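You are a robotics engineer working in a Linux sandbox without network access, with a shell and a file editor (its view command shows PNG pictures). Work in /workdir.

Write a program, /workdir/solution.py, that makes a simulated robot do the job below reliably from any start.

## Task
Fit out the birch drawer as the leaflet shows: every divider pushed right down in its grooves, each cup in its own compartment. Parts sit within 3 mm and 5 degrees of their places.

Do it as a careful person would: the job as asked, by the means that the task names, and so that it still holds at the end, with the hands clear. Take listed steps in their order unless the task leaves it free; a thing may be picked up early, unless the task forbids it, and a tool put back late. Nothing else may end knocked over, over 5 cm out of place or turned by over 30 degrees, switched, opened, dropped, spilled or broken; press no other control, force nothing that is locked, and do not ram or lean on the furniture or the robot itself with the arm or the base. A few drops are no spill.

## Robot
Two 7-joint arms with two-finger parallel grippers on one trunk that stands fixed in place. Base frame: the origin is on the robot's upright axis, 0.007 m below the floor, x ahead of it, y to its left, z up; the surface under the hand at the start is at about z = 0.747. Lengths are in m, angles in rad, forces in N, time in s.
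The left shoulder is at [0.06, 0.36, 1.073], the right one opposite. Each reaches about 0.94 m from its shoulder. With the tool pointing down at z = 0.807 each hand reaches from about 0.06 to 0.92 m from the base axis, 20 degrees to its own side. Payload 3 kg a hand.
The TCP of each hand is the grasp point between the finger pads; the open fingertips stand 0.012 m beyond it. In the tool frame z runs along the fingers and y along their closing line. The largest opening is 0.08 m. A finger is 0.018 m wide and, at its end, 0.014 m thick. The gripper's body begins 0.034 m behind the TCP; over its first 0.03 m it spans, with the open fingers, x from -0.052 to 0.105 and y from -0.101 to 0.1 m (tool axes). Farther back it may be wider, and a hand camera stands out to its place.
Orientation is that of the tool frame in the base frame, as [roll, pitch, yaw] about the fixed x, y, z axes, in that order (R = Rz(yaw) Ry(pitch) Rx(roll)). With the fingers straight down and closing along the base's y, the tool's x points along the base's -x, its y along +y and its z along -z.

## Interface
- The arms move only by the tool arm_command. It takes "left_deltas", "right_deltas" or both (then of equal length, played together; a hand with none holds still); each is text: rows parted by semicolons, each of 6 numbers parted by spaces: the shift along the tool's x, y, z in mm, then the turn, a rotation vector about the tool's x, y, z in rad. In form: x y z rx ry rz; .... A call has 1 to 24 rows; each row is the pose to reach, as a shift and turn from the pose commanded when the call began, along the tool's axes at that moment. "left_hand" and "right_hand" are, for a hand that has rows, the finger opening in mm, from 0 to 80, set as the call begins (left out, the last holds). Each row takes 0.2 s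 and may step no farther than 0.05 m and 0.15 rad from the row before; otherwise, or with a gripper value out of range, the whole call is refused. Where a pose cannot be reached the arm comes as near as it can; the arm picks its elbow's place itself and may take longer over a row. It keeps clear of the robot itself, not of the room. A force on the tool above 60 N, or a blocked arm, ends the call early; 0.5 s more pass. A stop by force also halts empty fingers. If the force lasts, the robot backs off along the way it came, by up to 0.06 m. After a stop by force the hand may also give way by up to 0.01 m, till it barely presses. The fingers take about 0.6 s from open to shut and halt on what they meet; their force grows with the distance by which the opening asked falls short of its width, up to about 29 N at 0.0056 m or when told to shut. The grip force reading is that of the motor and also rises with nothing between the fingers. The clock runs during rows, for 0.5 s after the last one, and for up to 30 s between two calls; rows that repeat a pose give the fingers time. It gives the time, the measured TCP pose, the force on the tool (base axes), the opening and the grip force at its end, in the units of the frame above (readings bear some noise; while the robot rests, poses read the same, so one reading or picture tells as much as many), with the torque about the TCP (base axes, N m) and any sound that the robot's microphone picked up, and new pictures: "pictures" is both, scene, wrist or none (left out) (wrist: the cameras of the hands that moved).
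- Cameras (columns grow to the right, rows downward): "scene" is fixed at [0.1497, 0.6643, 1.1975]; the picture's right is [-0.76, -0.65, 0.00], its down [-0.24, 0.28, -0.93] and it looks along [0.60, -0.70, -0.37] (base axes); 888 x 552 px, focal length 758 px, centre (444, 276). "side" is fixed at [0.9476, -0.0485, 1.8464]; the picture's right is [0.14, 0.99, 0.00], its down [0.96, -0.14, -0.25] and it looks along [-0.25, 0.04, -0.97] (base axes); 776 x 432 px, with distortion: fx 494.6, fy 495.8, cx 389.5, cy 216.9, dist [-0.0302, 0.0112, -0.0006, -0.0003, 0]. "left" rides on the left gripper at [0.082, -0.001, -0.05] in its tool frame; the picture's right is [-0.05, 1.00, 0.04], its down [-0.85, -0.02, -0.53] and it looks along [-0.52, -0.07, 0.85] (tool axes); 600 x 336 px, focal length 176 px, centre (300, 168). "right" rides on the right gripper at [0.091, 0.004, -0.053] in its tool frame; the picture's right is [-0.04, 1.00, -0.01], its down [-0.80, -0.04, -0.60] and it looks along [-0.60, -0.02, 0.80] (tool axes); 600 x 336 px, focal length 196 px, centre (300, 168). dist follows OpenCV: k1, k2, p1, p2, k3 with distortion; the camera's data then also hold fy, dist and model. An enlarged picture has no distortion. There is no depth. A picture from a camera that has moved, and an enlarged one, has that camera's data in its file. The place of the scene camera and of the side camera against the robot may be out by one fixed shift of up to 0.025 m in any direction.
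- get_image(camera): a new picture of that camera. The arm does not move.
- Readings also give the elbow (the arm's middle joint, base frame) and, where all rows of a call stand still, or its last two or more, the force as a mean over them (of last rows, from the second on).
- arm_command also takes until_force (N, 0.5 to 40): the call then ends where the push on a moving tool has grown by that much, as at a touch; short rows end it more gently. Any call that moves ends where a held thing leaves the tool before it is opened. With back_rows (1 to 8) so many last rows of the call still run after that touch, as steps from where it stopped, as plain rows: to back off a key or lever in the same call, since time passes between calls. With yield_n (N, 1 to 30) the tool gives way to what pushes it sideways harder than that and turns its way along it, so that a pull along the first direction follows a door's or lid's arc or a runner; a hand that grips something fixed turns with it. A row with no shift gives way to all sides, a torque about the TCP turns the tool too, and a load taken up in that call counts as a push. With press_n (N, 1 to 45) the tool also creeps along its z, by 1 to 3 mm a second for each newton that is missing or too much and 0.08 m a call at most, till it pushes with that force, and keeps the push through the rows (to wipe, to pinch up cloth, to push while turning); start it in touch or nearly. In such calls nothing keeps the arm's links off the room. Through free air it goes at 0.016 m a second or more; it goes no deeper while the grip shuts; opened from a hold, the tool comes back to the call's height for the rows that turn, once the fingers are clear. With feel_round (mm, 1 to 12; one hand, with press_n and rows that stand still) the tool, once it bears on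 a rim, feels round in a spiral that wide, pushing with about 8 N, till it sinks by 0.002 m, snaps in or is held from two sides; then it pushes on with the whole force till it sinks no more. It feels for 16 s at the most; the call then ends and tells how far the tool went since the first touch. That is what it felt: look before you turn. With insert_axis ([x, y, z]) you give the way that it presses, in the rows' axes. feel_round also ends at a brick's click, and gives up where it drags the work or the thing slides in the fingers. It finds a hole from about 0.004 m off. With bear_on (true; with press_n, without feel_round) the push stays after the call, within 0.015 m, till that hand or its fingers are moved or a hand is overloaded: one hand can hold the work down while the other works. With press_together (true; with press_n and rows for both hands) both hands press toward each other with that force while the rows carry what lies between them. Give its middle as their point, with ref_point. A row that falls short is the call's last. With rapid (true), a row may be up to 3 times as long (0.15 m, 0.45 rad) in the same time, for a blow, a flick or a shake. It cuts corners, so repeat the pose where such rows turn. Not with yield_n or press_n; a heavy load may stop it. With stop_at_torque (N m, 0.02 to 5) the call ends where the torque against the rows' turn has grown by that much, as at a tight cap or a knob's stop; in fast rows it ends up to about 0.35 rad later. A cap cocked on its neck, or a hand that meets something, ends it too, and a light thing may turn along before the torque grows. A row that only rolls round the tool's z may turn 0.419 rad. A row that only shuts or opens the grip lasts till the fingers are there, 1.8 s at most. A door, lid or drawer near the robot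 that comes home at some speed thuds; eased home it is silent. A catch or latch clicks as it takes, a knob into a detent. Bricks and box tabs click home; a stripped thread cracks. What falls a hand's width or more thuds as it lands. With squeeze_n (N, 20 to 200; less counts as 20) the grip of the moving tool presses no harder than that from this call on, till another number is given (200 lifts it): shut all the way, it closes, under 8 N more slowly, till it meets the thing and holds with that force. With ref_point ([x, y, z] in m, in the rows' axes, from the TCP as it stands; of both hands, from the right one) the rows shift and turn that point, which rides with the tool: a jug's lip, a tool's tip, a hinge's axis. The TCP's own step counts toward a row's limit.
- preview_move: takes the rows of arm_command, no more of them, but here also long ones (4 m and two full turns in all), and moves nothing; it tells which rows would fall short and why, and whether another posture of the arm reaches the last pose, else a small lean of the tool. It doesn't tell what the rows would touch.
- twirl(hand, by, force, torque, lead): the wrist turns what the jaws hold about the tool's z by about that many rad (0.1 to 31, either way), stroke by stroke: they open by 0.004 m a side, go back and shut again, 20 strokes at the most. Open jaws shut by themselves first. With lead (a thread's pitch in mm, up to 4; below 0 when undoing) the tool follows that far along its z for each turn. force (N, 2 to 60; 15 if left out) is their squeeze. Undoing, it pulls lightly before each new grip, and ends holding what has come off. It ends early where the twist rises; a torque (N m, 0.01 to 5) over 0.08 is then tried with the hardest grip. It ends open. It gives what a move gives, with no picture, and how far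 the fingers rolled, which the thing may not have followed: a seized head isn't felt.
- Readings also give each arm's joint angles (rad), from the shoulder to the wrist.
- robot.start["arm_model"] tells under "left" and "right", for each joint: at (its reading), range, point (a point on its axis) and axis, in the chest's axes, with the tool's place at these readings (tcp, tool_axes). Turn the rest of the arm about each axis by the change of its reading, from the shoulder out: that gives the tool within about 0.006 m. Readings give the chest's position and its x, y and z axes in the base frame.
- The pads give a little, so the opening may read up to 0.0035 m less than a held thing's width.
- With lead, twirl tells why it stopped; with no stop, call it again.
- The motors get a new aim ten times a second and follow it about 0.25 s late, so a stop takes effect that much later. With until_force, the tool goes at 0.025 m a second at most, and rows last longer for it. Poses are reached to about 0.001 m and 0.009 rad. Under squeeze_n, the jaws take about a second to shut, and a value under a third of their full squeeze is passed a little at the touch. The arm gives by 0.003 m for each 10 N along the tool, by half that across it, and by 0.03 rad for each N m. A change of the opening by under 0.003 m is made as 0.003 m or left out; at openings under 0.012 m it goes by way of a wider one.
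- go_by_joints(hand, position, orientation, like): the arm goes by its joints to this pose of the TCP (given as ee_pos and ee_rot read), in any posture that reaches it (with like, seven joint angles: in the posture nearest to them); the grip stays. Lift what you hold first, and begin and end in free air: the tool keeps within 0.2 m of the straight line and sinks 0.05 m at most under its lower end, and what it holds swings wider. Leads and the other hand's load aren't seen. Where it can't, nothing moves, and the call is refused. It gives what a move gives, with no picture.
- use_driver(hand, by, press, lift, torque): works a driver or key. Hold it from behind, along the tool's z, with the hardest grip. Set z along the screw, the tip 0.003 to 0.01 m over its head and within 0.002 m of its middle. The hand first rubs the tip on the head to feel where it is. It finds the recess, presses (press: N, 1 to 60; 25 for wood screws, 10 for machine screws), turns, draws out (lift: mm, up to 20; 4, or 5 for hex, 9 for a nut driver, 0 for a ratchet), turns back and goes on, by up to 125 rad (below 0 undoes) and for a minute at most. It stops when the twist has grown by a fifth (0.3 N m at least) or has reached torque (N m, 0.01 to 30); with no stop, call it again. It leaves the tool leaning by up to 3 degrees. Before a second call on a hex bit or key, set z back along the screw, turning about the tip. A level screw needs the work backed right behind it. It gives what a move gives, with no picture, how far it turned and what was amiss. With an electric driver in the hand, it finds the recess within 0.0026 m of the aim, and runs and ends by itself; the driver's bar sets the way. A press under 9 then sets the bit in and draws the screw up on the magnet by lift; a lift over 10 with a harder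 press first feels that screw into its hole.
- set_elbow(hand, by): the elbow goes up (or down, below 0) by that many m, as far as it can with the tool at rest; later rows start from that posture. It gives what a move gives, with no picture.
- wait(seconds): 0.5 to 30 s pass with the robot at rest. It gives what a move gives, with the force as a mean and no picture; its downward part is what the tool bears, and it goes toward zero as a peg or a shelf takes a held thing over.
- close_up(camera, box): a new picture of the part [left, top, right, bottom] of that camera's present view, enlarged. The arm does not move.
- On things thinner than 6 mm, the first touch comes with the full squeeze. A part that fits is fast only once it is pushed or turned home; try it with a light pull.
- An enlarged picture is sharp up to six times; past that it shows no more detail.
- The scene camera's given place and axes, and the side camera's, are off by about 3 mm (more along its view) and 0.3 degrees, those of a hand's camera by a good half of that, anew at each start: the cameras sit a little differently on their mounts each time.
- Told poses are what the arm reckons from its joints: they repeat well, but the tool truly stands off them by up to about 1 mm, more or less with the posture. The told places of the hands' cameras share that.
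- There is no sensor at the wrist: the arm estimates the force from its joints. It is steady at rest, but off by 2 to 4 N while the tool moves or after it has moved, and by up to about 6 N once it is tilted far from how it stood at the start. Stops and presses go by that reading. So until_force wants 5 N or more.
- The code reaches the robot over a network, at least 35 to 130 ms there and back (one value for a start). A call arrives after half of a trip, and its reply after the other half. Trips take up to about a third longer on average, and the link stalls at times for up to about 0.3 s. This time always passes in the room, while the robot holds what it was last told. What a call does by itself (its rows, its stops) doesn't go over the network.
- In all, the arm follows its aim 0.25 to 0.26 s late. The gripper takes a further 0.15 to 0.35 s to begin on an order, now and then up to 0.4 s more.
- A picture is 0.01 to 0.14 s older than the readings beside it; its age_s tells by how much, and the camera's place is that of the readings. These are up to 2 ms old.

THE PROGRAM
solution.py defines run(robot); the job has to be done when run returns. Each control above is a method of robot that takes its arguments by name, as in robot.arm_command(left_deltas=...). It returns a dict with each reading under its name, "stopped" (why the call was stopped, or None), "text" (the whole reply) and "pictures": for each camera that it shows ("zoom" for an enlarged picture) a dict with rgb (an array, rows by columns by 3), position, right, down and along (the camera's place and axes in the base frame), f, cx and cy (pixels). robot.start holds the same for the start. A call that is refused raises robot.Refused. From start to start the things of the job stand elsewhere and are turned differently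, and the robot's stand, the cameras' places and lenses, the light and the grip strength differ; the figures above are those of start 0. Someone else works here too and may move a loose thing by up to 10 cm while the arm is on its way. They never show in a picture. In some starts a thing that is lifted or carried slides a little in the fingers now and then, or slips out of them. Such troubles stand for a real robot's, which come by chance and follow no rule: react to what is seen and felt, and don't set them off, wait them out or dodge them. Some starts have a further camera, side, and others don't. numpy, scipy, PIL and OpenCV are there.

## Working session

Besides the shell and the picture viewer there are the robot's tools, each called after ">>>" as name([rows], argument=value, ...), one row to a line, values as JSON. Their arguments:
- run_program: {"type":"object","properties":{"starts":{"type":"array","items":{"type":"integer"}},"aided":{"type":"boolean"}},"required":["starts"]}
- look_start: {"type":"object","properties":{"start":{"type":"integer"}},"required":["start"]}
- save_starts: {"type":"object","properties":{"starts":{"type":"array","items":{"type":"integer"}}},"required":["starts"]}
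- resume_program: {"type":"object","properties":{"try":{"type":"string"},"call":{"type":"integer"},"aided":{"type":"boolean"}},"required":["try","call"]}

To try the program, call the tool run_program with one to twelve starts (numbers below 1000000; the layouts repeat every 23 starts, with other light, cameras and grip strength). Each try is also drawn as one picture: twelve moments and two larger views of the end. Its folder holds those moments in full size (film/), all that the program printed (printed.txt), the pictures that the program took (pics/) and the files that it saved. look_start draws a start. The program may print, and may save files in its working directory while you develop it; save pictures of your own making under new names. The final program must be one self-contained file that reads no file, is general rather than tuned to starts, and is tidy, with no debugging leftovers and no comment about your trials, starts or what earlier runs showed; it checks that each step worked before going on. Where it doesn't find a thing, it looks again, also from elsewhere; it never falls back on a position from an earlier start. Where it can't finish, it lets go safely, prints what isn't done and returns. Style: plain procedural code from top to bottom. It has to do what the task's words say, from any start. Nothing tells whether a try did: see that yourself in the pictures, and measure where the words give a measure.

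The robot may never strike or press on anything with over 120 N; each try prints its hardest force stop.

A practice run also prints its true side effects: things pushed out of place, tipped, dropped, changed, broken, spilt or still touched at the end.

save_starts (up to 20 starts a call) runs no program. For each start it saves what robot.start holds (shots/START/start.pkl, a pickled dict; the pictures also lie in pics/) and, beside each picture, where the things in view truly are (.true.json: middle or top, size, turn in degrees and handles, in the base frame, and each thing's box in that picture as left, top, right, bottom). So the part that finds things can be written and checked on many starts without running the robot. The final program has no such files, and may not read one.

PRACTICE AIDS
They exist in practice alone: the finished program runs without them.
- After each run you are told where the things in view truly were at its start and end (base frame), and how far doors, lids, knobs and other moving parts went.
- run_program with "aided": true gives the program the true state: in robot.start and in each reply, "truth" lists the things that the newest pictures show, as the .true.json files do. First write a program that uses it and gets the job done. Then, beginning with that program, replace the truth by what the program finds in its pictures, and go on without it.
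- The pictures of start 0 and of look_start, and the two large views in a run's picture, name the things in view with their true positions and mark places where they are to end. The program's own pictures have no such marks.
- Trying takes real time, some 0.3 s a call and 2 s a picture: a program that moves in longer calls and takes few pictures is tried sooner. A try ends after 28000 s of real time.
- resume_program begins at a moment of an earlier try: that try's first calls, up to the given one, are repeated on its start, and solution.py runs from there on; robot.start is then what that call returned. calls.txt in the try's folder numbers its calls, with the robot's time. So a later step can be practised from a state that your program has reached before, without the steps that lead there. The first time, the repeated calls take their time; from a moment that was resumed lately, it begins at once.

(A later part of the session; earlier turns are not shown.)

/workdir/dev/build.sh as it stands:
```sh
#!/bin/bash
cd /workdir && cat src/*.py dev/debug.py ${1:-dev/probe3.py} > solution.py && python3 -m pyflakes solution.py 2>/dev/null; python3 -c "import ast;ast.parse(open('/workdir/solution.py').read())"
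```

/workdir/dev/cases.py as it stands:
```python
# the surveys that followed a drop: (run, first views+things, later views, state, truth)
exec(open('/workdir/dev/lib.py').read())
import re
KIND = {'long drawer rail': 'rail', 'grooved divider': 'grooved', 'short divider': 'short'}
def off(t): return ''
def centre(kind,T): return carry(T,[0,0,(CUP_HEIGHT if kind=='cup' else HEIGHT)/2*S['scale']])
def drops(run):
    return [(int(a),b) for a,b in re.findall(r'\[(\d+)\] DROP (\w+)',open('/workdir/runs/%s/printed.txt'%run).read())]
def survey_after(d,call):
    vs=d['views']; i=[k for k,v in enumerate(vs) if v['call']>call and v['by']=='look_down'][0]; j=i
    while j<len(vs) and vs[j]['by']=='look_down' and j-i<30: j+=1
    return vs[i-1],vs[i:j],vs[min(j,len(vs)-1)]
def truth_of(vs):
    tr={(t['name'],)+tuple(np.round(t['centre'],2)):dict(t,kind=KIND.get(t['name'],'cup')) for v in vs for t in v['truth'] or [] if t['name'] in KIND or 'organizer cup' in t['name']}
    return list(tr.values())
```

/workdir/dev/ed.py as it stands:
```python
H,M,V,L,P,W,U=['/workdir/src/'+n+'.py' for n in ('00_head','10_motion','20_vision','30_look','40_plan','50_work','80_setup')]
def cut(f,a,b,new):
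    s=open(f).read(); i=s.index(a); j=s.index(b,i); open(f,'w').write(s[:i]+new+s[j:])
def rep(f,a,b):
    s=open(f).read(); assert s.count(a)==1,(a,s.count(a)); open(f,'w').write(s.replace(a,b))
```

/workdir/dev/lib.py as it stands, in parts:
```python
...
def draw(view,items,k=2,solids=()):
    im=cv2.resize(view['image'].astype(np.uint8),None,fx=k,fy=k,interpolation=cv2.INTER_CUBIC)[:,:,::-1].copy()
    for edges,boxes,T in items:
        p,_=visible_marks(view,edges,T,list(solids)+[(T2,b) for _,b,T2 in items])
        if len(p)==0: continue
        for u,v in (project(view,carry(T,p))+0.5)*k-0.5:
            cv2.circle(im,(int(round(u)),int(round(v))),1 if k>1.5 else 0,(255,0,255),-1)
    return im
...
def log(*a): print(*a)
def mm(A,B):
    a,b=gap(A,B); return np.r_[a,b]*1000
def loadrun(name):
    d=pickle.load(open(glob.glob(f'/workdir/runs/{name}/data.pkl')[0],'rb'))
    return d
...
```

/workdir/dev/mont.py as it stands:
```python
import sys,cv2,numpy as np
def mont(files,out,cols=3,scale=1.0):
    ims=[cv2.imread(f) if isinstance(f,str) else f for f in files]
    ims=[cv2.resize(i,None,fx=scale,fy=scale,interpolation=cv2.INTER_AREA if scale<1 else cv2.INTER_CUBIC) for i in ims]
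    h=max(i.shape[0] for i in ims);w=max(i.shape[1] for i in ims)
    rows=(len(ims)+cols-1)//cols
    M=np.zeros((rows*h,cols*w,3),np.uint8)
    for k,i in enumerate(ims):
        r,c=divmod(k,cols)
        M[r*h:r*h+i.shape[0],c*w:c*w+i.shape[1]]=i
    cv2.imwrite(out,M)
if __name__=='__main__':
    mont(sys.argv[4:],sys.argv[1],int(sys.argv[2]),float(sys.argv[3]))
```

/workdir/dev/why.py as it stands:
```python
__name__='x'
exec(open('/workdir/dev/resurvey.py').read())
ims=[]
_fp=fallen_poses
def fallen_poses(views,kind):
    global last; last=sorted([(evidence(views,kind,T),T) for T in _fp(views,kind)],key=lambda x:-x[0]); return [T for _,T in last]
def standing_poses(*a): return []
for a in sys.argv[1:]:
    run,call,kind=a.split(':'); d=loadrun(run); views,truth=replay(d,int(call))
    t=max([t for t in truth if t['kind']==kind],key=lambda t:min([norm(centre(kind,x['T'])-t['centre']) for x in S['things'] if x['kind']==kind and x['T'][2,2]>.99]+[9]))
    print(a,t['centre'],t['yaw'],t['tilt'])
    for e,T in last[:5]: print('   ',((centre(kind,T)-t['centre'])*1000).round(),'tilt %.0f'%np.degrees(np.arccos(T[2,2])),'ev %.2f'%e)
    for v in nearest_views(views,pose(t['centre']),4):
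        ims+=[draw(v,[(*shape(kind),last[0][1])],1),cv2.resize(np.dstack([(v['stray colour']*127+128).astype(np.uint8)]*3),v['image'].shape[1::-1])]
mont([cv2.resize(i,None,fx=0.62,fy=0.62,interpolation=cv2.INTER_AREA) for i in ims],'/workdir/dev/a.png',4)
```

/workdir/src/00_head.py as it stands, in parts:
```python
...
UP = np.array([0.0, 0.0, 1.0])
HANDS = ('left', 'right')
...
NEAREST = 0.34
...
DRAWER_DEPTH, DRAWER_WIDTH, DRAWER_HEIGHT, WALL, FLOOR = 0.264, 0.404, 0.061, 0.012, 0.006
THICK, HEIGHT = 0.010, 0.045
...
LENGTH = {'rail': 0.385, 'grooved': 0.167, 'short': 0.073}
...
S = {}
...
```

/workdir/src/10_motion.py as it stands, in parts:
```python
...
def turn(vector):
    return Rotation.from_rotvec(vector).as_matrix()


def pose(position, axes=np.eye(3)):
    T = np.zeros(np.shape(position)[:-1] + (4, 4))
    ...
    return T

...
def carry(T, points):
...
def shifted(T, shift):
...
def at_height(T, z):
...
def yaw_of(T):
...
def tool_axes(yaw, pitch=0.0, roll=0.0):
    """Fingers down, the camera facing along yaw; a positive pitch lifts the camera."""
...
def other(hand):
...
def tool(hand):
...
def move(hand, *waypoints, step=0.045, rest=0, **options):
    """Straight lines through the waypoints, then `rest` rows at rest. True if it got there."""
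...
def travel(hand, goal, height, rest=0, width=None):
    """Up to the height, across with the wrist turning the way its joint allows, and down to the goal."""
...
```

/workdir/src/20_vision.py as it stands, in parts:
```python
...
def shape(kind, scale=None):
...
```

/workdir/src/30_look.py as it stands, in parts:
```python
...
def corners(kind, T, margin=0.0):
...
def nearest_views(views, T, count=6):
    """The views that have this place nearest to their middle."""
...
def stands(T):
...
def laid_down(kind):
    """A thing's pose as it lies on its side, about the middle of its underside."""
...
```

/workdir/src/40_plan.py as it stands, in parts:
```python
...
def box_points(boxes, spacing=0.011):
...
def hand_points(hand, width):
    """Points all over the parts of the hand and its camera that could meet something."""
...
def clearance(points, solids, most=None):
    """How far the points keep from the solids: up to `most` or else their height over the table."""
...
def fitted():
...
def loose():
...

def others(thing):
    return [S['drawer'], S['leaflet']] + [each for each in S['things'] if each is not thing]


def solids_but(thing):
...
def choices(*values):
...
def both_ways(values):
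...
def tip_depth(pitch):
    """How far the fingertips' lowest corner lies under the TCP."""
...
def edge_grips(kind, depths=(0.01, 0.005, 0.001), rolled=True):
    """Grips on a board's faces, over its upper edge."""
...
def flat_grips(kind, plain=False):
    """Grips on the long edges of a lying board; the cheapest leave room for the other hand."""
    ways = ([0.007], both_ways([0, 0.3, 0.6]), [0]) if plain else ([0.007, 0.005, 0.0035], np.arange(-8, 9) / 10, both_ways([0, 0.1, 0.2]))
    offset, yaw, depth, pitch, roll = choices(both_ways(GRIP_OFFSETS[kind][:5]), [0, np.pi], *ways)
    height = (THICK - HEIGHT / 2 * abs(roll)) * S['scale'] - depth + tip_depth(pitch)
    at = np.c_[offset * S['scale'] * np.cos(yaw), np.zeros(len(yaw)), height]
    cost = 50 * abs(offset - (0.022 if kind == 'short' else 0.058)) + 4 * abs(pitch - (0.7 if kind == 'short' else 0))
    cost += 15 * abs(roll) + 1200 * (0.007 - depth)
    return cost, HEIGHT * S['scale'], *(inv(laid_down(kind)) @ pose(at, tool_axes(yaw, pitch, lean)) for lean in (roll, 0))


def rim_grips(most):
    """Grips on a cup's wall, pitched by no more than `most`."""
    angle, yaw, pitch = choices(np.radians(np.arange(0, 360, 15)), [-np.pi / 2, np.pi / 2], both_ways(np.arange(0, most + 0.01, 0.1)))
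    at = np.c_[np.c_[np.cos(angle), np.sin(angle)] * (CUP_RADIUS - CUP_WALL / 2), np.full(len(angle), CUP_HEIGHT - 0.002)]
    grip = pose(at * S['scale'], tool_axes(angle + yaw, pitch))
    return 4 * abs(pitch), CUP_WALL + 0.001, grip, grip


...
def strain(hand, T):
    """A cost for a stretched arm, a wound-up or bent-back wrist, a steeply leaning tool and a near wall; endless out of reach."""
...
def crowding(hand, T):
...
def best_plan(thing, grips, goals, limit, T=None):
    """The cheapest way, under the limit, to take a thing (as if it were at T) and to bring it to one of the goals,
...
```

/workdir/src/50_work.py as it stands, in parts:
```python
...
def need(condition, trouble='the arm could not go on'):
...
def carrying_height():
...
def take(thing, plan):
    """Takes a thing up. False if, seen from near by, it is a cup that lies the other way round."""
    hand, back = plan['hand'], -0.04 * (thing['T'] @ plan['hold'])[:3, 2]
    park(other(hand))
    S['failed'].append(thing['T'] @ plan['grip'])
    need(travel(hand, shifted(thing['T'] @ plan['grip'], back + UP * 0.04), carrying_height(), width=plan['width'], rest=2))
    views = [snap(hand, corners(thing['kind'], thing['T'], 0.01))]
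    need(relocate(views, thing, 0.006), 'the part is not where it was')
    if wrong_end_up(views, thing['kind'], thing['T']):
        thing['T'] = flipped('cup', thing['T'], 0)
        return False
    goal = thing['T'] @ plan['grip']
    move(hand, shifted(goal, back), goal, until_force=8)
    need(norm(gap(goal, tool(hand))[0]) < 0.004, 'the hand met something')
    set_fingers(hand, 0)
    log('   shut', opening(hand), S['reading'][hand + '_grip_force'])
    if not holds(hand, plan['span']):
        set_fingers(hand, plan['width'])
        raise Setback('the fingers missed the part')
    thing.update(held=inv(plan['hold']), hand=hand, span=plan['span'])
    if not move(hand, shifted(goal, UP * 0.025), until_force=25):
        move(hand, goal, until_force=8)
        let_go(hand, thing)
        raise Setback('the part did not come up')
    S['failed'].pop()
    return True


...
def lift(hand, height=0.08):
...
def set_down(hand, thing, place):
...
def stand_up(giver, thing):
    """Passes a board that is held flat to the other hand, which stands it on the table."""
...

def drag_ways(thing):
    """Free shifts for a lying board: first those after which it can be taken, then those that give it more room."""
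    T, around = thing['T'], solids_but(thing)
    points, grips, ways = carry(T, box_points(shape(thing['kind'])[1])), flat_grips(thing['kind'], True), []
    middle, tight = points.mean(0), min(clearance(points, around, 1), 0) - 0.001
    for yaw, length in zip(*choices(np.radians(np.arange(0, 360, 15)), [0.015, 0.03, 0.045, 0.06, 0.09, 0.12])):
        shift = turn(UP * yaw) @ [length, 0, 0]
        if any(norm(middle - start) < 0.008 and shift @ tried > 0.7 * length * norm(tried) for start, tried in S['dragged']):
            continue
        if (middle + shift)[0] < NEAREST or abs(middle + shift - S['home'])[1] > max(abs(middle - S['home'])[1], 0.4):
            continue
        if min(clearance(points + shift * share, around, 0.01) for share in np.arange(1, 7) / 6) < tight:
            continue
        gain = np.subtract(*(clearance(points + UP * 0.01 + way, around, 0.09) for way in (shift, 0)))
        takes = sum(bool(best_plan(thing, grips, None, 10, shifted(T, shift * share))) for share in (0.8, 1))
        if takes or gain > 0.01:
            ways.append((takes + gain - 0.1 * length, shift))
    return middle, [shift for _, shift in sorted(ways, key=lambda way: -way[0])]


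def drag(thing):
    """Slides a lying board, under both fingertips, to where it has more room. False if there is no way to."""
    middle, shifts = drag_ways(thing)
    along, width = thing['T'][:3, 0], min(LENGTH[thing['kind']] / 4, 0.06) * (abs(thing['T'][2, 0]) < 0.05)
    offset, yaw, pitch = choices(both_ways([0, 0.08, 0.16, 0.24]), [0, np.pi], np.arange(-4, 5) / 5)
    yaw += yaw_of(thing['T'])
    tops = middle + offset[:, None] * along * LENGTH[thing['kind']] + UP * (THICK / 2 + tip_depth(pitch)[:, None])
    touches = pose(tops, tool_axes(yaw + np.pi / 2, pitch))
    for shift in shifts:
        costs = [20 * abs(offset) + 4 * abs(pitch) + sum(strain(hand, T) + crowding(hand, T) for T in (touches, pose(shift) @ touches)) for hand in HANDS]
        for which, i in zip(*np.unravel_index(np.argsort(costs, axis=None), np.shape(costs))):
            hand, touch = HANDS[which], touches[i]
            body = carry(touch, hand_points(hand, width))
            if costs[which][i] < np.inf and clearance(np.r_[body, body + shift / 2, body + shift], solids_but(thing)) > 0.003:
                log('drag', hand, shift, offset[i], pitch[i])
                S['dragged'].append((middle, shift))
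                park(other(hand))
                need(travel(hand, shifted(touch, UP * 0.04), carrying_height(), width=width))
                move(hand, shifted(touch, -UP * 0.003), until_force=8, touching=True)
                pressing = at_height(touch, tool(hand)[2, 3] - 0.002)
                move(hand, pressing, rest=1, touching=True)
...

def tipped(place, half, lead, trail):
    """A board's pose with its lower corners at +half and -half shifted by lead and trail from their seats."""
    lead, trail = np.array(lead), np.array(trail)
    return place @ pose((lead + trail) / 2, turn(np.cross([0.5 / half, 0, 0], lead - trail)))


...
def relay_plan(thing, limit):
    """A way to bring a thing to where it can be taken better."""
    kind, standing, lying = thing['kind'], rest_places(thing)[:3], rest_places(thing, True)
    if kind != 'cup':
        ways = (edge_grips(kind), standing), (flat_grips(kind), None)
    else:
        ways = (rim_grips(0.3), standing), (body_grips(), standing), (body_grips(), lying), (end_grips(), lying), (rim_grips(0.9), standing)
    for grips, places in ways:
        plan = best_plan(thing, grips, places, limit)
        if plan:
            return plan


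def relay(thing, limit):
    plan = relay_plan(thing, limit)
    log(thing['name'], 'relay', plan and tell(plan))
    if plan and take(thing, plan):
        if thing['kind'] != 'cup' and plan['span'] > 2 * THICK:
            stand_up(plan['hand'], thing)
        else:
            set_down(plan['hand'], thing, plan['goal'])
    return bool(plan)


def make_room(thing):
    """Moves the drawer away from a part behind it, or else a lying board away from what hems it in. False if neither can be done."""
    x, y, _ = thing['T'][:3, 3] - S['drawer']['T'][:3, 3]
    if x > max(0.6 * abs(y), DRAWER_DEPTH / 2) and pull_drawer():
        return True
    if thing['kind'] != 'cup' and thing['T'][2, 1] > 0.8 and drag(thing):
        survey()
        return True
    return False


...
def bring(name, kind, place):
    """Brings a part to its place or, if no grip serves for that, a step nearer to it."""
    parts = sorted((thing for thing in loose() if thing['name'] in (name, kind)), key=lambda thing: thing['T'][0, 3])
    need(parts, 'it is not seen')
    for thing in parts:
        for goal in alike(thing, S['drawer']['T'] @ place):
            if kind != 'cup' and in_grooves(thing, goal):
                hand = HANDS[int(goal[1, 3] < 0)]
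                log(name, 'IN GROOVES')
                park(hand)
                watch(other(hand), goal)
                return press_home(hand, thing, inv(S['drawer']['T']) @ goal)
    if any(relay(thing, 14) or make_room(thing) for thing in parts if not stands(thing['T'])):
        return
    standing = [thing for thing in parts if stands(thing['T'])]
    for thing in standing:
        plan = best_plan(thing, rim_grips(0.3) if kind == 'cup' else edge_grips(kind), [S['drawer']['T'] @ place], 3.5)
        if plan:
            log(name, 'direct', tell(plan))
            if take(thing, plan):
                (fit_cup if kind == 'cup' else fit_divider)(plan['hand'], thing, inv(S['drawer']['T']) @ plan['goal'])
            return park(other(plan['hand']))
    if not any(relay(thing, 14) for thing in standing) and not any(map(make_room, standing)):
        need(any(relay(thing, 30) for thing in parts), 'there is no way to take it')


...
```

```bash
cd /workdir; cat > dev/anyg.py <<'E'
exec(open('/workdir/dev/lib.py').read())
def any_grips(kind, axis):
    size = np.array([LENGTH[kind], THICK, HEIGHT]) * S['scale']
    a, b = [k for k in range(3) if k != axis]
    u, v, angle, flip, roll = choices(np.linspace(-1, 1, 7), np.linspace(-1, 1, 3 if axis == 2 else 5), np.radians(np.arange(0, 360, 10)), [1, -1], [0, -0.15, 0.15, -0.3, 0.3])
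    E = np.eye(3)
    z = np.outer(np.cos(angle), E[a]) + np.outer(np.sin(angle), E[b]); y = np.outer(flip, E[axis])
    at = UP * size[2] / 2 + np.outer(u * (size[a] / 2 - 0.005), E[a]) + np.outer(v * max(size[b] / 2 - 0.005, 0.005), E[b])
    hold = pose(at, np.stack([np.cross(y, z), y, z], -1))
    return 15 * abs(roll) + abs(u) + abs(v), size[axis], hold @ pose(0 * at, turn(np.outer(roll, E[0]))), hold
for r in sys.argv[1:]:
    d = loadrun(r); S.clear(); S.update(d['state']); S['failed'] = []
    fallen = [t for t in loose() if t['kind'] == 'short' and not stands(t['T'])]
    base = [t for t in S['things'] if not any(t is f for f in fallen)]
    print(r, 'scale %.3f' % S['scale'], len(fitted()))
    for t in fallen:
        S['things'] = base + [t]
        D = inv(S['drawer']['T']) @ t['T']
        t0 = time.time()
        ps = [relay_plan(t, 30)] + [best_plan(t, any_grips('short', k), None, 30) for k in (1, 2)]
        print('  ', (carry(D, UP * 0.0225) * 1000).round(), D[:3, 0].round(2), D[:3, 1].round(2), [p and round(float(p['cost']), 1) for p in ps], '%.0fs' % (time.time() - t0))
E
for s in 207 208 209 210 211; do python3 dev/anyg.py 048_start$s > /tmp/ag$s.txt 2>&1 & done; wait; cat /tmp/ag2*.txt; grep -h "DROP short" runs/048_start*/printed.txt | cut -c1-700; nproc
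```

```text
048_start207 scale 0.924 8
   [  10. -230.    5.] [-1.    0.02 -0.  ] [-0. -0.  1.] [None, None, None] 11s
   [ -69. -220.   12.] [-0.    0.97 -0.24] [0.03 0.24 0.97] [0.2, None, 0.5] 2s
   [-54.   3.  10.] [-0.94  0.33 -0.01] [0.   0.03 1.  ] [None, None, None] 22s
   [24. 10. 40.] [ 0. -0.  1.] [ 1.    0.04 -0.  ] [None, 1.1, 1.0] 4s
048_start208 scale 1.077 5
   [ 92. -61.  31.] [ 0.86  0.   -0.51] [ 0.51 -0.01  0.86] [0.3, None, 0.0] 4s
   [ -58. -174.   11.] [-1.   -0.02  0.02] [ 0.02 -0.01  1.  ] [None, None, None] 16s
   [  79. -134.   46.] [-0.  0. -1.] [0.29 0.96 0.  ] [10.9, 0.1, 1.1] 1s
   [-32.  -7.  52.] [ 0.01 -0.56  0.83] [ 1.    0.01 -0.  ] [1.3, 0.1, 3.3] 3s
048_start209 scale 1.002 5
   [ 81. -94.  11.] [-0.07  1.    0.  ] [-0.01 -0.    1.  ] [None, None, None] 17s
   [  2. -85.  11.] [ 1.  0. -0.] [ 0.   -0.02  1.  ] [None, None, None] 20s
   [ -65. -145.   27.] [0.98 0.   0.2 ] [-0.11  0.85  0.51] [None, None, None] 17s
048_start210 scale 0.968 5
   [ 2. -3. 11.] [ 1.    0.   -0.02] [ 0.02 -0.03  1.  ] [None, None, None] 22s
   [ 89. 139.  42.] [ 0. -0.  1.] [ 0.2  -0.98 -0.  ] [4.7, 0.0, 1.1] 1s
   [-15. 152.  12.] [-0.95  0.31 -0.01] [-0.01  0.01  1.  ] [None, None, None] 13s
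048_start211 scale 1.001 5
   [ -57. -153.   21.] [ 0.98 -0.21  0.  ] [-0. -0.  1.] [None, None, None] 18s
   [-62. -16.  29.] [ 0.98  0.19 -0.  ] [-0.18  0.94  0.3 ] [None, None, None] 27s
   [-63.  68.  10.] [-1.    0.04  0.  ] [ 0.   -0.01  1.  ] [None, None, None] 7s
[360] DROP short [('short divider', [0.62, -0.211, 0.76], 92.0, 92), ('short divider', [0.627, 0.011, 0.757], 163.0, 90), ('short divider', [0.7, -0.219, 0.752], 1.0, 90), ('short divider', [0.706, 0.022, 0.786], 35.0, 90)]
[322] DROP short [('birch drawer', [0.692, -0.075, 0.772], -101.0, 0), ('short divider', [0.6, -0.232, 0.751], -11.0, 90), ('short divider', [0.639, -0.204, 0.794], 79.0, 90), ('short divider', [0.659, -0.075, 0.791], 79.0, 124), ('short divider', [0.744, -0.223, 0.785], -127.0, 90), ('short divider', [0.77, -0.156, 0.77], 169.0, 90)]
[347] DROP short [('birch drawer', [0.623, -0.033, 0.775], -91.0, 0), ('short divider', [0.598, -0.189, 0.772], -91.0, 90), ('short divider', [0.554, -0.175, 0.772], -1.0, 118), ('short divider', [0.624, -0.118, 0.755], -1.0, 90), ('short divider', [0.702, -0.129, 0.755], 92.0, 90), ('short divider', [0.599, -0.181, 0.816], -62.0, 5)]
[247] DROP short [('short divider', [0.578, -0.09, 0.763], 96.0, 180), ('short divider', [0.665, -0.052, 0.746], 179.0, 90), ('short divider', [0.571, -0.218, 0.777], -105.0, 90), ('short divider', [0.576, -0.191, 0.777], 71.0, 90), ('short divider', [0.678, -0.206, 0.746], 161.0, 90)]
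[260] DROP short [('birch drawer', [0.663, -0.221, 0.768], -95.0, 0), ('short divider', [0.6, -0.232, 0.766], 7.0, 162), ('short divider', [0.581, -0.365, 0.749], -8.0, 90), ('short divider', [0.593, -0.368, 0.759], -16.0, 90), ('short divider', [0.605, -0.148, 0.749], 173.0, 90), ('short divider', [0.646, -0.378, 0.78], 175.0, 90)]
2
```

```bash
cd /workdir; cat dev/drops.py; cat dev/bd.sh; cat dev/ed.py; cat dev/ev.sh; cat dev/probe3.py; grep -n "SETBACK\|found short\|relay\|looking" runs/047_start186/printed.txt | cut -c1-220 | tail -30
```

```text
_send, _take = send, take
DROP = {'left': None, 'todo': None}
def take(thing, plan):
    if DROP['todo'] is None:
        DROP['rng'] = rng = np.random.default_rng(int(S['robot'].start['pictures']['left']['rgb'].sum()) if 'left' in S['robot'].start['pictures'] else SEED)
        DROP['todo'] = {k: rng.integers(COUNT[k]) for k in KINDS}
    _take(thing, plan)
    k = thing['kind']
    if k in DROP['todo']:
        DROP['todo'][k] -= 1
        if DROP['todo'][k] == -1: DROP['left'] = DROP['rng'].uniform(0.04, 0.36)
def send(hand, poses, width=None, touching=False, **options):
    held = [t for t in S['things'] if 'held' in t and t['hand'] == hand]
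    if DROP['left'] is not None and held:
        P = np.array([S['aim'][hand][:3, 3]] + [T[:3, 3] for T in poses])
        way = np.cumsum(norm(np.diff(P, axis=0), axis=1))
        n = int((way < DROP['left']).sum())
        if n == len(poses) and not touching: n = max(n - 4, 0)
        if n < len(poses):
            log('DROP', held[0]['kind'], P[n]); DROP['left'] = None
            if n: _send(hand, poses[:n], touching=True)
            _send(hand, (poses[n:] + poses[-1:] * 4)[:4], width=0.03, touching=True)
            _send(hand, [shifted(S['aim'][hand], UP * 0.03)], touching=True)
            _send(hand, [S['aim'][hand]] * 3, width=0)
            return False
        DROP['left'] -= way[-1]
    return _send(hand, poses, width, touching, **options)
KINDS, SEED = list(COUNT), 1
#!/bin/bash
# bd.sh "settings" : build with deliberate drops
cd /workdir; (cat dev/drops.py dev/probe3.py; echo "$1") > /tmp/pd.py; dev/build.sh /tmp/pd.py
H,M,V,L,P,W,U=['/workdir/src/'+n+'.py' for n in ('00_head','10_motion','20_vision','30_look','40_plan','50_work','80_setup')]
def cut(f,a,b,new):
    s=open(f).read(); i=s.index(a); j=s.index(b,i); open(f,'w').write(s[:i]+new+s[j:])
def rep(f,a,b):
    s=open(f).read(); assert s.count(a)==1,(a,s.count(a)); open(f,'w').write(s.replace(a,b))
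#!/bin/bash
for r in /workdir/runs/$1_*; do n=$(basename $r); echo "== $n"; W=${W:-150} /workdir/dev/p.sh $n | grep -v -E "FORCE|REPLY None hardest" | grep -E "\] (STUCK|MISSED|REPLY|pull|DONE)|looking again|may not|Error|Traceback|Not done" | sed 's/the commanded pose is now the measured one//; s/out of reach, approached as far as the arm can//' | head -${N:-14}; done

def run(robot):
    set_up(Spy(robot))
    try:
        for h in HANDS:
            calibrate(h)
        wide = find_drawer()
        log('drawer', S['drawer']['T'][:3, 3] * 1000, np.degrees(yaw_of(S['drawer']['T'])), S['scale'] * 404)
        find_wall()
        survey(wide)
        for step in leaflet()[:NSTEPS]:
            do_step(*step)
        free_hands()
        log('DONE')
    except Stuck as e:
        log('STUCK', e)
    finally:
        r = S['robot'].get_image(camera='scene'); DBG['notes'].append(r.get('truth'))
        dump()
        print(' ' * 2500)
NSTEPS, SURVEYS = 15, 5
def survey(*a, _s=survey):
    DBG['n'] = DBG.get('n', 0) + 1
    if DBG['n'] > SURVEYS: raise Stuck('enough surveys')
    _s(*a)
12:[42]    found short 0.49 [ 633.72 -340.96  749.5 ] 86 0 [0.28 0.96]
13:[42]    found short 0.46 [ 592.83 -333.65  749.5 ] 86 0 [0.17 0.65]
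14:[42]    found short 0.45 [ 550.76 -331.02  749.5 ] 86 0 [0.24 1.02]
15:[42]    found short 0.45 [ 718.74 -341.47  749.5 ] 87 0 [0.26 1.47]
16:[42]    found short 0.43 [ 803.14 -347.14  749.5 ] 86 0 [-0.14  1.14]
17:[42]    found short 0.42 [ 760.88 -338.72  749.5 ] 86 0 [0.12 1.72]
18:[42]    found short 0.40 [ 677.02 -339.05  749.5 ] 86 0 [-0.02  1.05]
23:[42] rail relay left cost 12.4 span 10 [158.31   0.    35.09] pitch -0.00 roll 0.25
218:cross divider: the arm could not go on; looking again.
219:[373] SETBACK [('short divider', [0.644, 0.047, 0.777], -103.0, 90)]
221:[404]    found short 0.41 [ 760.73 -338.61  749.5 ] 86 0 [0.27 1.61]
222:[404]    found short 0.34 [ 802.97 -347.1   749.5 ] 87 0 [0.03 1.1 ]
227:[441]    found short 0.30 [621.46  49.38 776.  ] 79 90 [22.54 -4.38]
229:[441] short relay None
```

```bash
cd /workdir; cat dev/resurvey.py; sed -n 205,250p runs/047_start186/printed.txt | cut -c1-200; time python3 dev/why.py 047_start186:441:short
```

```text
# resurvey.py RUN[:CALL] ... : replays the surveys after the drops
exec(open('/workdir/dev/cases.py').read())
LOG=[]
def log(*a): LOG.append(a)
def replay(d, call):
    _,vs,after=survey_after(d,0); V(after); S['hues']={}; learn_colours([V(v,False) for v in vs[:13]]); keep=S['hues'],S['camera']
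    before,vs,_=survey_after(d,call); V(before); things=loose(); V(vs[0]); S['hues'],S['camera']=keep; S['typical']={}; S['random']=np.random.default_rng(0); S.setdefault('dragged',[])
    n=15-len(fitted()); S['things']+=things; it=iter(vs); seen=[]
    for t in S['things']: t.pop('held',None)
    def look_down(targets):
        out=[V(next(it),False) for _ in targets]; seen.extend(out); LOG.append(('look',)); return out
    globals()['look_down']=look_down; LOG.clear()
    survey()
    return seen,truth_of(vs)
def match(kind,T,truth):
    c=[t for t in truth if t['kind']==kind]
    if not c: return None,99
    t=min(c,key=lambda t:norm(centre(kind,T)-t['centre'])); return t,norm(centre(kind,T)-t['centre'])*1000
if __name__=='__main__':
  for a in sys.argv[1:]:
    run,*c=a.split(':'); d=loadrun(run)
    for call,kind in [(int(x),'') for x in c] or drops(run):
        t0=time.time(); views,truth=replay(d,call); out=[]; it=iter(loose()); stage=0; low=1
        for a in LOG:
            stage+=a[0]=='look'
            if a[0]=='   hollow' and (stage>1 or a[2]>a[1]): out.append('hollow %.0f %.0f'%a[1:])
            if a[0]=='   found':
                th=next(it); t,e=match(th['kind'],th['T'],truth)
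                if stage>1 or e>4: out.append('%s%s ev %s err %.1f tilt %s/%s'%(th['kind'],'' if stage>1 else '(1)',a[2],e,a[5],t and t['tilt']))
                else: low=min(low,float(a[2]))
        print(run,call,kind,out,'low',low,'missing',[k for k in COUNT if missing(k)],'%.0fs'%(time.time()-t0),flush=True)
        pickle.dump(dict(S),open('/workdir/dev/found_%s_%d.pkl'%(run,call),'wb'))
[349]    D2 [  0.33  -0.69 -14.22   0.34  -0.63  -2.95]
[350]    depth 0.8
[351]    pushed 0 [-0.71 -0.33 -0.38 -2.78  5.1   2.87] [-3.0, -1.3, 11.2]
[355]    register [-1.29  2.63 -1.18  1.6   2.18  5.29] 0.80
[355]    part [ 1.3   0.   -0.24  0.   -0.99 -0.  ] 0.95
[355]    proud [0.19 0.12]
[357] REPLY stopped in row 9 (right hand): the force on the tool changed by as much as was asked; the commanded pose now lies on the row's line, as far along as the tool got stopped in row 9 (right ha
[359]    pushed 1 [-0.4  -0.64 -1.59  3.59 -4.   -2.11] [-2.8, -2.8, 18.0]
[360]    felt 0 1.6
[365] cross divider direct right cost 0.4 span 10 [ 0.    0.   35.09] pitch -0.00 roll 0.00
[368]    relocate short [ 0.51 -0.52  0.    0.   -0.   -2.26] 0.98
[370]    shut 0.01 28.4
[372] REPLY stopped in row 12 (right hand): the held thing left the tool; the commanded pose is now the measured one stopped in row 12 (right hand): the held thing left the tool; the commanded pose is
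cross divider: the arm could not go on; looking again.
[373] SETBACK [('short divider', [0.644, 0.047, 0.777], -103.0, 90)]
[404]    follow [-0.91  0.64 -1.24 -0.33  1.67  3.15] 0.74
[404]    found short 0.41 [ 760.73 -338.61  749.5 ] 86 0 [0.27 1.61]
[404]    found short 0.34 [ 802.97 -347.1   749.5 ] 87 0 [0.03 1.1 ]
[404]    found cup 0.50 [ 648.37 -430.61  743.49] 0 0 [-0.37  1.61]
[404]    found cup 0.45 [ 731.48 -499.76  743.49] 0 0 [-0.48  1.76]
[404]    found cup 0.43 [ 862.48 -451.08  743.49] -0 0 [-0.48  2.08]
[441]    follow [ 0.1   0.1   0.    0.   -0.   -1.54] 0.77
[441]    found short 0.30 [621.46  49.38 776.  ] 79 90 [22.54 -4.38]
[441]    colours [ 0.01  0.32 -0.35] ('white cup', 'blue cup', 'red cup')
[441] short relay None
[441] cross divider direct right cost 2.0 span 10 [-22.04   0.    40.09] pitch -0.00 roll 0.00
[445]    relocate short [-1.04 -0.15  0.    0.    0.   -1.31] 0.79
[447]    shut 0.0094 28.4
[451]    drawer [ 1.02 -1.08  1.21  0.31 -1.12 -1.89] 0.91
[452]    register [-2.35  0.77 -1.4   0.64  3.07  3.77] 0.78
[452]    part [ 0.78 -0.04  1.3   0.73  8.31 -0.86] 0.69
[452]    seat [ 0.32 -1.01 -0.    0.   -0.   -7.8 ] span 0.5
[453]    A [-1.91  0.48  1.64 -1.67  0.52  7.61]
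[454]    B [ 0.55 -0.18 -3.6   0.79 -0.14  2.29]
[455]    D [ 1.17 -0.28 -3.3   1.17 -0.38 -3.32]
[456]    register [-2.13  1.03 -1.47 -0.67  2.67  2.05] 0.77
[456]    part [  0.16  -0.     0.83  -0.   -10.56   0.  ] 0.72
[456]    D2 [ 1.32 -0.28 -2.08  1.33 -0.38 -2.88]
[457] REPLY stopped in row 4 (right hand): the force on the tool changed by as much as was asked; the commanded pose now lies on the row's line, as far along as the tool got stopped in row 4 (right ha
[457]    depth 37.8
[464]    pushed 6 [-1.74 -2.23 -1.25 15.74 -8.97 -5.25] [-7.2, -6.3, 38.5]
[468]    register [-1.98  3.22 -0.9  -1.74  3.88  1.77] 0.68
[468]    part [  1.44   0.     7.69  -0.   -99.75  -0.  ] 0.20
[468]    part [   3.19   -0.     26.22   -0.   -271.76    0.  ] 0.50
[468]    proud [38.16 18.67]
[470] REPLY stopped in row 10 (right hand): the force on the tool changed by as much as was asked; the commanded pose now lies on the row's line, as far along as the tool got stopped in row 10 (right Traceback (most recent call last):
  File "/workdir/dev/why.py", line 9, in <module>
    run,call,kind=a.split(':'); d=loadrun(run); views,truth=replay(d,int(call))
                                                            ~~~~~~^^^^^^^^^^^^^
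  File "<string>", line 7, in replay
  File "<string>", line 10, in survey_after
IndexError: list index out of range

real	0m2.081s
user	0m1.694s
sys	0m0.224s
```

```bash
cd /workdir; time python3 dev/why.py 047_start186:373:short
```

```text
047_start186:373:short [0.644, 0.045, 0.776] -101.0 90
    [-0. -0.  0.] tilt 90 ev 0.30
    [-0.  0. -0.] tilt 88 ev 0.27
    [-0.  0. -0.] tilt 88 ev 0.27
    [-0.  0. -0.] tilt 88 ev 0.27
    [-0.  0. -0.] tilt 88 ev 0.27
real	0m49.455s
user	0m59.863s
sys	0m2.677s
```

```bash
cd /workdir; cat > dev/t186.py <<'E'
exec(open('/workdir/dev/anyg.py').read().split('for r in sys')[0])
d=loadrun('047_start186')
v=[v for v in d['views'] if v['call']>441][0]; V(v)
t=[t for t in loose() if not stands(t['T'])][0]
D = inv(S['drawer']['T']) @ t['T']; print(S['scale'],(carry(D, UP * 0.0225) * 1000).round(), D[:3, 0].round(2), D[:3, 1].round(2), len(fitted()))
print([p and p['cost'] for p in [best_plan(t, any_grips('short', k), None, 30) for k in (1, 2)]])
vs=[V(v,False) for v in d['views'] if 373<v['call']<=441]
ims=[]
for v in nearest_views(vs,t['T'],2): ims.append(draw(v,[(*shape('short'),t['T'])],1))
mont(ims,'/workdir/dev/a.png',2)
E
python3 dev/t186.py
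```

```text
1.0019485969155064 [13. 80. 33.] [0.14 0.78 0.61] [-0.11 -0.6   0.79] 9
[None, None]
```

View /workdir/dev/a.png

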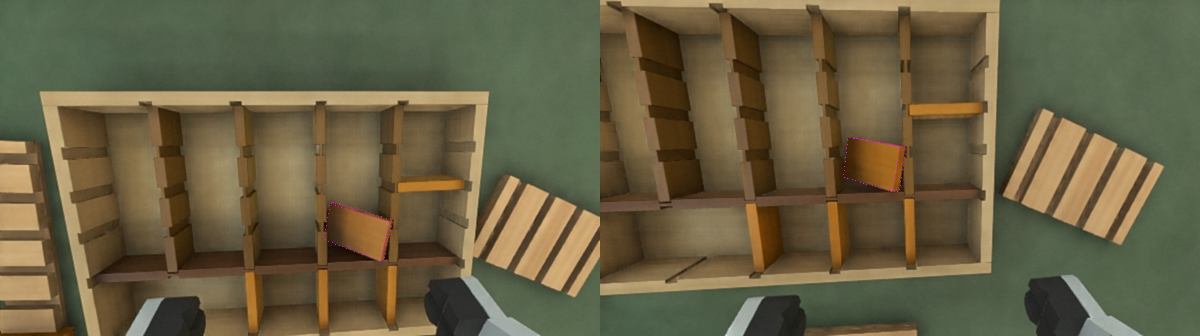

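```bash
cd /workdir; rm -rf old/src_048; cp -r src old/src_048; cat > /tmp/e.py <<'E'
exec(open('/workdir/dev/ed.py').read())
rep(P,'''    ways = ([0.007], both_ways([0, 0.3, 0.6]), [0]) if plain else ([0.007, 0.005, 0.0035], np.arange(-8, 9) / 10, both_ways([0, 0.1, 0.2]))
''','''    pitches = np.arange(-8, 17 if kind == 'short' else 9) / 10
    ways = ([0.007], both_ways([0, 0.3, 0.6]), [0]) if plain else ([0.007, 0.005, 0.0035], pitches, both_ways([0, 0.1, 0.2]))
''')
rep(P,'''def rim_grips(most):''','''def lengthwise_grips():
    """Grips on the ends of a short board that lies between dividers. The hand sinks the last bit till it all but touches these."""
    yaw, depth, roll, across = choices([-np.pi / 2, np.pi / 2], np.arange(3.5, 8) / 1000, np.arange(-4, 5) / 50, both_ways([0, 0.01]))
    at = np.c_[0 * yaw, across, THICK * S['scale'] - depth + tip_depth(0)]
    poses = pose(at + UP * 0.0035, tool_axes(yaw, 0, roll)), pose(at, tool_axes(yaw))
    return 1200 * (0.0075 - depth) + 48 * abs(roll) + 50 * abs(across), LENGTH['short'] * S['scale'], *(inv(laid_down('short')) @ T for T in poses)


def rim_grips(most):''')
rep(W,'''    goal = thing['T'] @ plan['grip']
    move(hand, shifted(goal, back), goal, until_force=8)''','''    goal = thing['T'] @ pose(plan['hold'][:3, 3], plan['grip'][:3, :3])
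    move(hand, shifted(goal, back), goal, until_force=8)
    log('   at', mm(goal, tool(hand)), S['reading'][hand + '_force']) if plan['span'] > 0.02 else 0''')
rep(W,'''        ways = (edge_grips(kind), standing), (flat_grips(kind), None)
''','''        ways = [(edge_grips(kind), standing), (flat_grips(kind), None)] + [(lengthwise_grips(), lying)] * (kind == 'short')
''')
rep(W,'''        if thing['kind'] != 'cup' and plan['span'] > 2 * THICK:
            stand_up(plan['hand'], thing)
        else:
            set_down(plan['hand'], thing, plan['goal'])
''','''        if 'goal' in plan:
            set_down(plan['hand'], thing, plan['goal'])
        else:
            stand_up(plan['hand'], thing)
''')
cut(W,'def drag_ways(thing):','def tipped(','''def drag_ways(thing):
    """Free shifts for a lying board: first those after which it can be taken best, then those that give it more room."""
    kind, T, around = thing['kind'], thing['T'], solids_but(thing)
    points, sets, ways = carry(T, box_points(shape(kind)[1])), [flat_grips(kind, True)] + [lengthwise_grips()] * (kind == 'short'), []
    middle, tight = points.mean(0), min(clearance(points, around, 1), 0) - 0.0015
    for yaw in yaw_of(S['drawer']['T']) + np.radians(np.arange(0, 360, 15)):
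        step, ease = turn(UP * yaw) @ [0.004 if in_drawer(thing) else 0.015, 0, 0], [0]
        if any(norm(middle - start) < 0.004 and step @ tried > 0.7 * norm(step) * norm(tried) for start, tried in S['dragged']):
            continue
        for shift in np.outer(np.arange(1, 0.13 / norm(step)), step):
            if (middle + shift)[0] < NEAREST or abs(middle + shift - S['home'])[1] > max(abs(middle - S['home'])[1], 0.4):
                break
            if clearance(points + shift, around, 0.01) < tight:
                break
            plans = filter(None, (best_plan(thing, grips, None, 12, shifted(T, shift)) for grips in sets))
            ease.append(next((2 - plan['cost'] / 12 for plan in plans), 0))
            gain = np.subtract(*(clearance(points + UP * 0.01 + way, around, 0.09) for way in (shift, 0)))
            if ease[-1] or gain > 0.01:
                ways.append((sum(ease[-2:]) + gain - 0.1 * norm(shift), shift - step / 2 * bool(ease[-2])))
    return middle, [shift for _, shift in sorted(ways, key=lambda way: -way[0])]


def drag(thing):
    """Slides a lying board, under the fingertips, to where it has more room. False if there is no way to."""
    middle, shifts = drag_ways(thing)
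    along, inside = thing['T'][:3, 0], in_drawer(thing)
    width = min(LENGTH[thing['kind']] / 4, 0.06) * (abs(along[2]) < 0.05 and not inside)
    offset, yaw, pitch, roll = choices(both_ways([0, 0.08, 0.16, 0.24]), np.radians(np.arange(90, 450, 180 if width else 90)),
                                       np.arange(-4, 5) / 5, both_ways(np.arange(3) * 0.04 * inside))
    tops = middle + offset[:, None] * along * LENGTH[thing['kind']] + UP * (THICK / 2 + tip_depth(pitch)[:, None])
    touches = pose(tops, tool_axes(yaw + yaw_of(thing['T']), pitch, roll))
    for shift in shifts:
        costs = [sum(strain(hand, T) + crowding(hand, T) for T in (touches, pose(shift) @ touches)) for hand in HANDS]
        costs += 20 * abs(offset) + 4 * abs(pitch) + 10 * abs(roll)
        for which, i in zip(*np.unravel_index(np.argsort(costs, axis=None)[:np.isfinite(costs).sum()], costs.shape)):
            hand, touch = HANDS[which], touches[i]
            body = carry(touch, hand_points(hand, width)) + UP * 0.004
            if all(clearance(body + shift * share, solids_but(thing)) > 0.002 for share in (0, 1, 0.5)):
                log('drag', hand, shift, offset[i], yaw[i], pitch[i], roll[i])
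                S['dragged'].append((middle, shift))
                park(other(hand))
                need(travel(hand, shifted(touch, UP * 0.05), carrying_height(), width=width, rest=2))
                move(hand, shifted(touch, -UP * 0.003), until_force=8, touching=True)
                log('   touch', mm(touch, tool(hand)))
                pressing = at_height(touch, tool(hand)[2, 3] - 0.002)
                move(hand, pressing, rest=1, touching=True)
                move(hand, shifted(pressing, shift), until_force=15, touching=True)
                log('   dragged', mm(shifted(touch, shift), tool(hand)), S['reading'][hand + '_force'])
                lift(hand)
                return True
    return False


''')
rep(W,"thing['T'][2, 1] > 0.8 and drag(thing)","thing['T'][2, 1] > 0.6 and drag(thing)")
rep(W,'''    if any(relay(thing, 14) or make_room(thing) for thing in parts if not stands(thing['T'])):
        return
''','''    for thing in parts:
        if in_drawer(thing) and not (kind == 'cup' and stands(thing['T'])):
            return need(relay(thing, 14) or make_room(thing) or relay(thing, 30), 'there is no way to get it out of the drawer')
        if not stands(thing['T']) and (relay(thing, 14) or make_room(thing)):
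            return
''')
rep(P,'''def others(thing):''','''def in_drawer(thing):
    x, y, _ = abs(carry(inv(S['drawer']['T']), corners(thing['kind'], thing['T']).mean(0))) / S['scale']
    return x < DRAWER_DEPTH / 2 and y < DRAWER_WIDTH / 2


def others(thing):''')
E
python3 /tmp/e.py; cat > dev/lane.py <<'E'
exec(open('/workdir/dev/lib.py').read())
class Go(Exception): pass
def park(h): raise Go()
def states():
    for r in sys.argv[1:]:
        d = loadrun(r); S.clear()
        if '186' in r: V([v for v in d['views'] if v['call']>441][0])
        else: S.update(d['state'])
        yield r
for r in states():
    S['failed'] = []
    fallen = [t for t in loose() if t['kind'] == 'short' and not stands(t['T'])]
    base = [t for t in S['things'] if not any(t is f for f in fallen)]
    print(r, 'scale %.3f' % S['scale'], len(fitted()))
    for t in fallen:
        S['things'] = base + [t]; S['dragged'] = []
        D = inv(S['drawer']['T']) @ t['T']
        t0 = time.time(); p = relay_plan(t, 14)
        print('  ', (carry(D, UP * 0.0225) * 1000).round(), D[:3, 0].round(2), D[:3, 1].round(2), p and (round(float(p['cost']), 1), round(float(p['span']),3)), '%.0fs' % (time.time() - t0), flush=True)
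        if not p and t['T'][2, 1] > 0.6:
            try: drag(t); print('      no drag', len(drag_ways(t)[1]))
            except Go:
                t['T'] = shifted(t['T'], S['dragged'][-1][1]); p = relay_plan(t, 14)
                print('      then', p and (round(float(p['cost']), 1), round(float(p['span']),3)), '%.0fs' % (time.time() - t0), flush=True)
E
export OMP_NUM_THREADS=1; python3 dev/lane.py 047_start186 048_start207 048_start208 > /tmp/l1.txt 2>&1 & python3 dev/lane.py 048_start209 048_start210 048_start211 > /tmp/l2.txt 2>&1; wait; cat /tmp/l1.txt /tmp/l2.txt
```

```text
047_start186 scale 1.002 9
   [13. 80. 33.] [0.14 0.78 0.61] [-0.11 -0.6   0.79] None 6s
drag left [-0.026   0.0004  0.    ] 0.0 4.71238898038469 0.0 0.0
      then (0.1, 0.045) 31s
048_start207 scale 0.924 8
   [  10. -230.    5.] [-1.    0.02 -0.  ] [-0. -0.  1.] (1.4, 0.067) 2s
   [ -69. -220.   12.] [-0.    0.97 -0.24] [0.03 0.24 0.97] (0.2, 0.042) 0s
   [-54.   3.  10.] [-0.94  0.33 -0.01] [0.   0.03 1.  ] None 6s
      no drag 0
   [24. 10. 40.] [ 0. -0.  1.] [ 1.    0.04 -0.  ] None 2s
048_start208 scale 1.077 5
   [ 92. -61.  31.] [ 0.86  0.   -0.51] [ 0.51 -0.01  0.86] (0.3, 0.048) 0s
   [ -58. -174.   11.] [-1.   -0.02  0.02] [ 0.02 -0.01  1.  ] None 3s
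      no drag 1
   [  79. -134.   46.] [-0.  0. -1.] [0.29 0.96 0.  ] (10.9, 0.011) 0s
   [-32.  -7.  52.] [ 0.01 -0.56  0.83] [ 1.    0.01 -0.  ] (1.3, 0.011) 0s
048_start209 scale 1.002 5
   [ 81. -94.  11.] [-0.07  1.    0.  ] [-0.01 -0.    1.  ] (5.6, 0.073) 4s
   [  2. -85.  11.] [ 1.  0. -0.] [ 0.   -0.02  1.  ] None 5s
drag left [-0.0326  0.0096  0.    ] 0.0 4.71238898038469 0.0 -0.04
      then (8.4, 0.073) 62s
   [ -65. -145.   27.] [0.98 0.   0.2 ] [-0.11  0.85  0.51] None 11s
048_start210 scale 0.968 5
   [ 2. -3. 11.] [ 1.    0.   -0.02] [ 0.02 -0.03  1.  ] None 5s
drag right [ 0.038  -0.0009  0.    ] 0.0 3.141592653589793 0.0 0.0
      then (5.7, 0.071) 54s
   [ 89. 139.  42.] [ 0. -0.  1.] [ 0.2  -0.98 -0.  ] (4.7, 0.01) 0s
   [-15. 152.  12.] [-0.95  0.31 -0.01] [-0.01  0.01  1.  ] None 4s
drag right [ 0.022  -0.0005  0.    ] 0.0 6.283185307179586 0.0 0.0
      then (7.6, 0.071) 21s
048_start211 scale 1.001 5
   [ -57. -153.   21.] [ 0.98 -0.21  0.  ] [-0. -0.  1.] None 4s
drag right [ 0.0094 -0.0033  0.    ] 0.0 6.283185307179586 0.0 0.0
      then (0.2, 0.073) 30s
   [-62. -16.  29.] [ 0.98  0.19 -0.  ] [-0.18  0.94  0.3 ] None 8s
   [-63.  68.  10.] [-1.    0.04  0.  ] [ 0.   -0.01  1.  ] None 5s
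      no drag 0
```

```bash
cd /workdir; cat > /tmp/e.py <<'E'
exec(open('/workdir/dev/ed.py').read())
cut(P,'def lengthwise_grips():','def rim_grips(','''def lengthwise_grips():
    """Grips on the ends of a short board that lies or leans between dividers; the hand sinks the last bit, till it all but touches these."""
    level = choices([0], [0, 0.12, -0.12], np.arange(-3, 4) / 50, [0.0025, 0.0035, 0.0045, 0.006, 0.0075], [0, 0.01, -0.01])
    steep = choices(np.arange(-8, 9) / 5, [0, 0.12, -0.12], [0, 0.1, -0.1], [0.012], [0])
    pitch, skew, roll, depth, across = np.tile(np.hstack([level, steep]), 2)
    yaw = np.repeat([np.pi / 2, -np.pi / 2], len(pitch) // 2)
    at = np.c_[0 * yaw, across + 0.014 * np.sin(pitch) * np.sin(yaw), THICK * S['scale'] - depth + tip_depth(pitch)]
    poses = pose(at, tool_axes(yaw + skew, pitch, roll)) @ pose(-0.0035 * UP), pose(at, tool_axes(yaw, pitch))
    cost = 1000 * np.maximum(0.0075 - depth, 0) + 40 * abs(roll) + 50 * abs(across) + 12 * abs(skew)
    return cost, LENGTH['short'] * S['scale'], *(inv(laid_down('short')) @ T for T in poses)


''')
rep(P,"([0.007, 0.005, 0.0035], pitches,","([0.012, 0.007, 0.005, 0.0035], pitches,")
rep(P,"1200 * (0.007 - depth)\n","np.interp(depth, [0.0035, 0.007, 0.012], [4.2, 0, 1])\n")
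rep(W,"[(lengthwise_grips(), lying)]","[(lengthwise_grips(), standing + lying)]")
cut(W,"    along, inside = thing['T'][:3, 0], in_drawer(thing)","        for which, i in","""    along, across = thing['T'][:3, 0], np.cross(UP, thing['T'][:3, 0])
    if in_drawer(thing):
        width, ways = 0, ([0, 0.01, -0.01], [0, 90, 180, 270], [0, 0.2, -0.2], np.arange(-2, 3) / 25)
    else:
        width, ways = min(LENGTH[thing['kind']] / 4, 0.06) * (abs(along[2]) < 0.05), ([0], [90, 270], np.arange(-4, 5) / 5, [0])
    offset, aside, yaw, pitch, roll = choices(both_ways([0, 0.08, 0.16, 0.24]), *ways)
    tops = middle + np.c_[offset * LENGTH[thing['kind']], aside, THICK / 2 + tip_depth(pitch)] @ [along, across, UP]
    touches = pose(tops, tool_axes(np.radians(yaw) + yaw_of(thing['T']), pitch, roll))
    for shift in shifts:
        costs = np.array([sum(strain(hand, T) + crowding(hand, T) for T in (touches, pose(shift) @ touches)) for hand in HANDS])
        costs += 20 * abs(offset) + 100 * abs(aside) + 4 * abs(pitch) + 10 * abs(roll)
""")
rep(W,"thing['T'][2, 1] > 0.6 and drag(thing)","(thing['T'][2, 1] > 0.8 or in_drawer(thing)) and drag(thing)")
E
python3 /tmp/e.py; sed -i "s/if not p and t\['T'\]\[2, 1\] > 0.6:/if not p:/" dev/lane.py
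export OMP_NUM_THREADS=1; python3 dev/lane.py 047_start186 048_start207 048_start211 > /tmp/l1.txt 2>&1 & python3 dev/lane.py 048_start209 > /tmp/l2.txt 2>&1; wait; cat /tmp/l1.txt /tmp/l2.txt
```

```text
047_start186 scale 1.002 9
   [13. 80. 33.] [0.14 0.78 0.61] [-0.11 -0.6   0.79] None 8s
drag left [-0.026   0.0004  0.    ] 0.0 270 0.0 0.0
      then (0.1, 0.045) 68s
048_start207 scale 0.924 8
   [  10. -230.    5.] [-1.    0.02 -0.  ] [-0. -0.  1.] (1.7, 0.067) 3s
   [ -69. -220.   12.] [-0.    0.97 -0.24] [0.03 0.24 0.97] (0.2, 0.042) 0s
   [-54.   3.  10.] [-0.94  0.33 -0.01] [0.   0.03 1.  ] None 7s
drag right [0.018  0.0006 0.    ] 0.0 270 0.0 0.0
      then (7.0, 0.067) 112s
   [24. 10. 40.] [ 0. -0.  1.] [ 1.    0.04 -0.  ] None 2s
      no drag 0
048_start211 scale 1.001 5
   [ -57. -153.   21.] [ 0.98 -0.21  0.  ] [-0. -0.  1.] None 5s
drag right [ 0.0094 -0.0033  0.    ] 0.0 0 0.0 0.0
      then (0.2, 0.073) 57s
   [-62. -16.  29.] [ 0.98  0.19 -0.  ] [-0.18  0.94  0.3 ] None 8s
drag right [0.0167 0.0143 0.    ] 0.0 0 0.0 0.04
      then (0.3, 0.073) 34s
   [-63.  68.  10.] [-1.    0.04  0.  ] [ 0.   -0.01  1.  ] None 8s
drag right [0.0295 0.0054 0.    ] 0.0 270 0.0 0.04
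      then (7.6, 0.073) 162s
048_start209 scale 1.002 5
   [ 81. -94.  11.] [-0.07  1.    0.  ] [-0.01 -0.    1.  ] (6.0, 0.073) 6s
   [  2. -85.  11.] [ 1.  0. -0.] [ 0.   -0.02  1.  ] None 7s
drag left [-0.0326  0.0096  0.    ] 0.0 270 0.0 -0.04
      then (7.1, 0.073) 145s
   [ -65. -145.   27.] [0.98 0.   0.2 ] [-0.11  0.85  0.51] None 11s
drag right [ 0.0211 -0.0062  0.    ] 0.0 0 0.0 0.0
      then (1.7, 0.073) 125s
```

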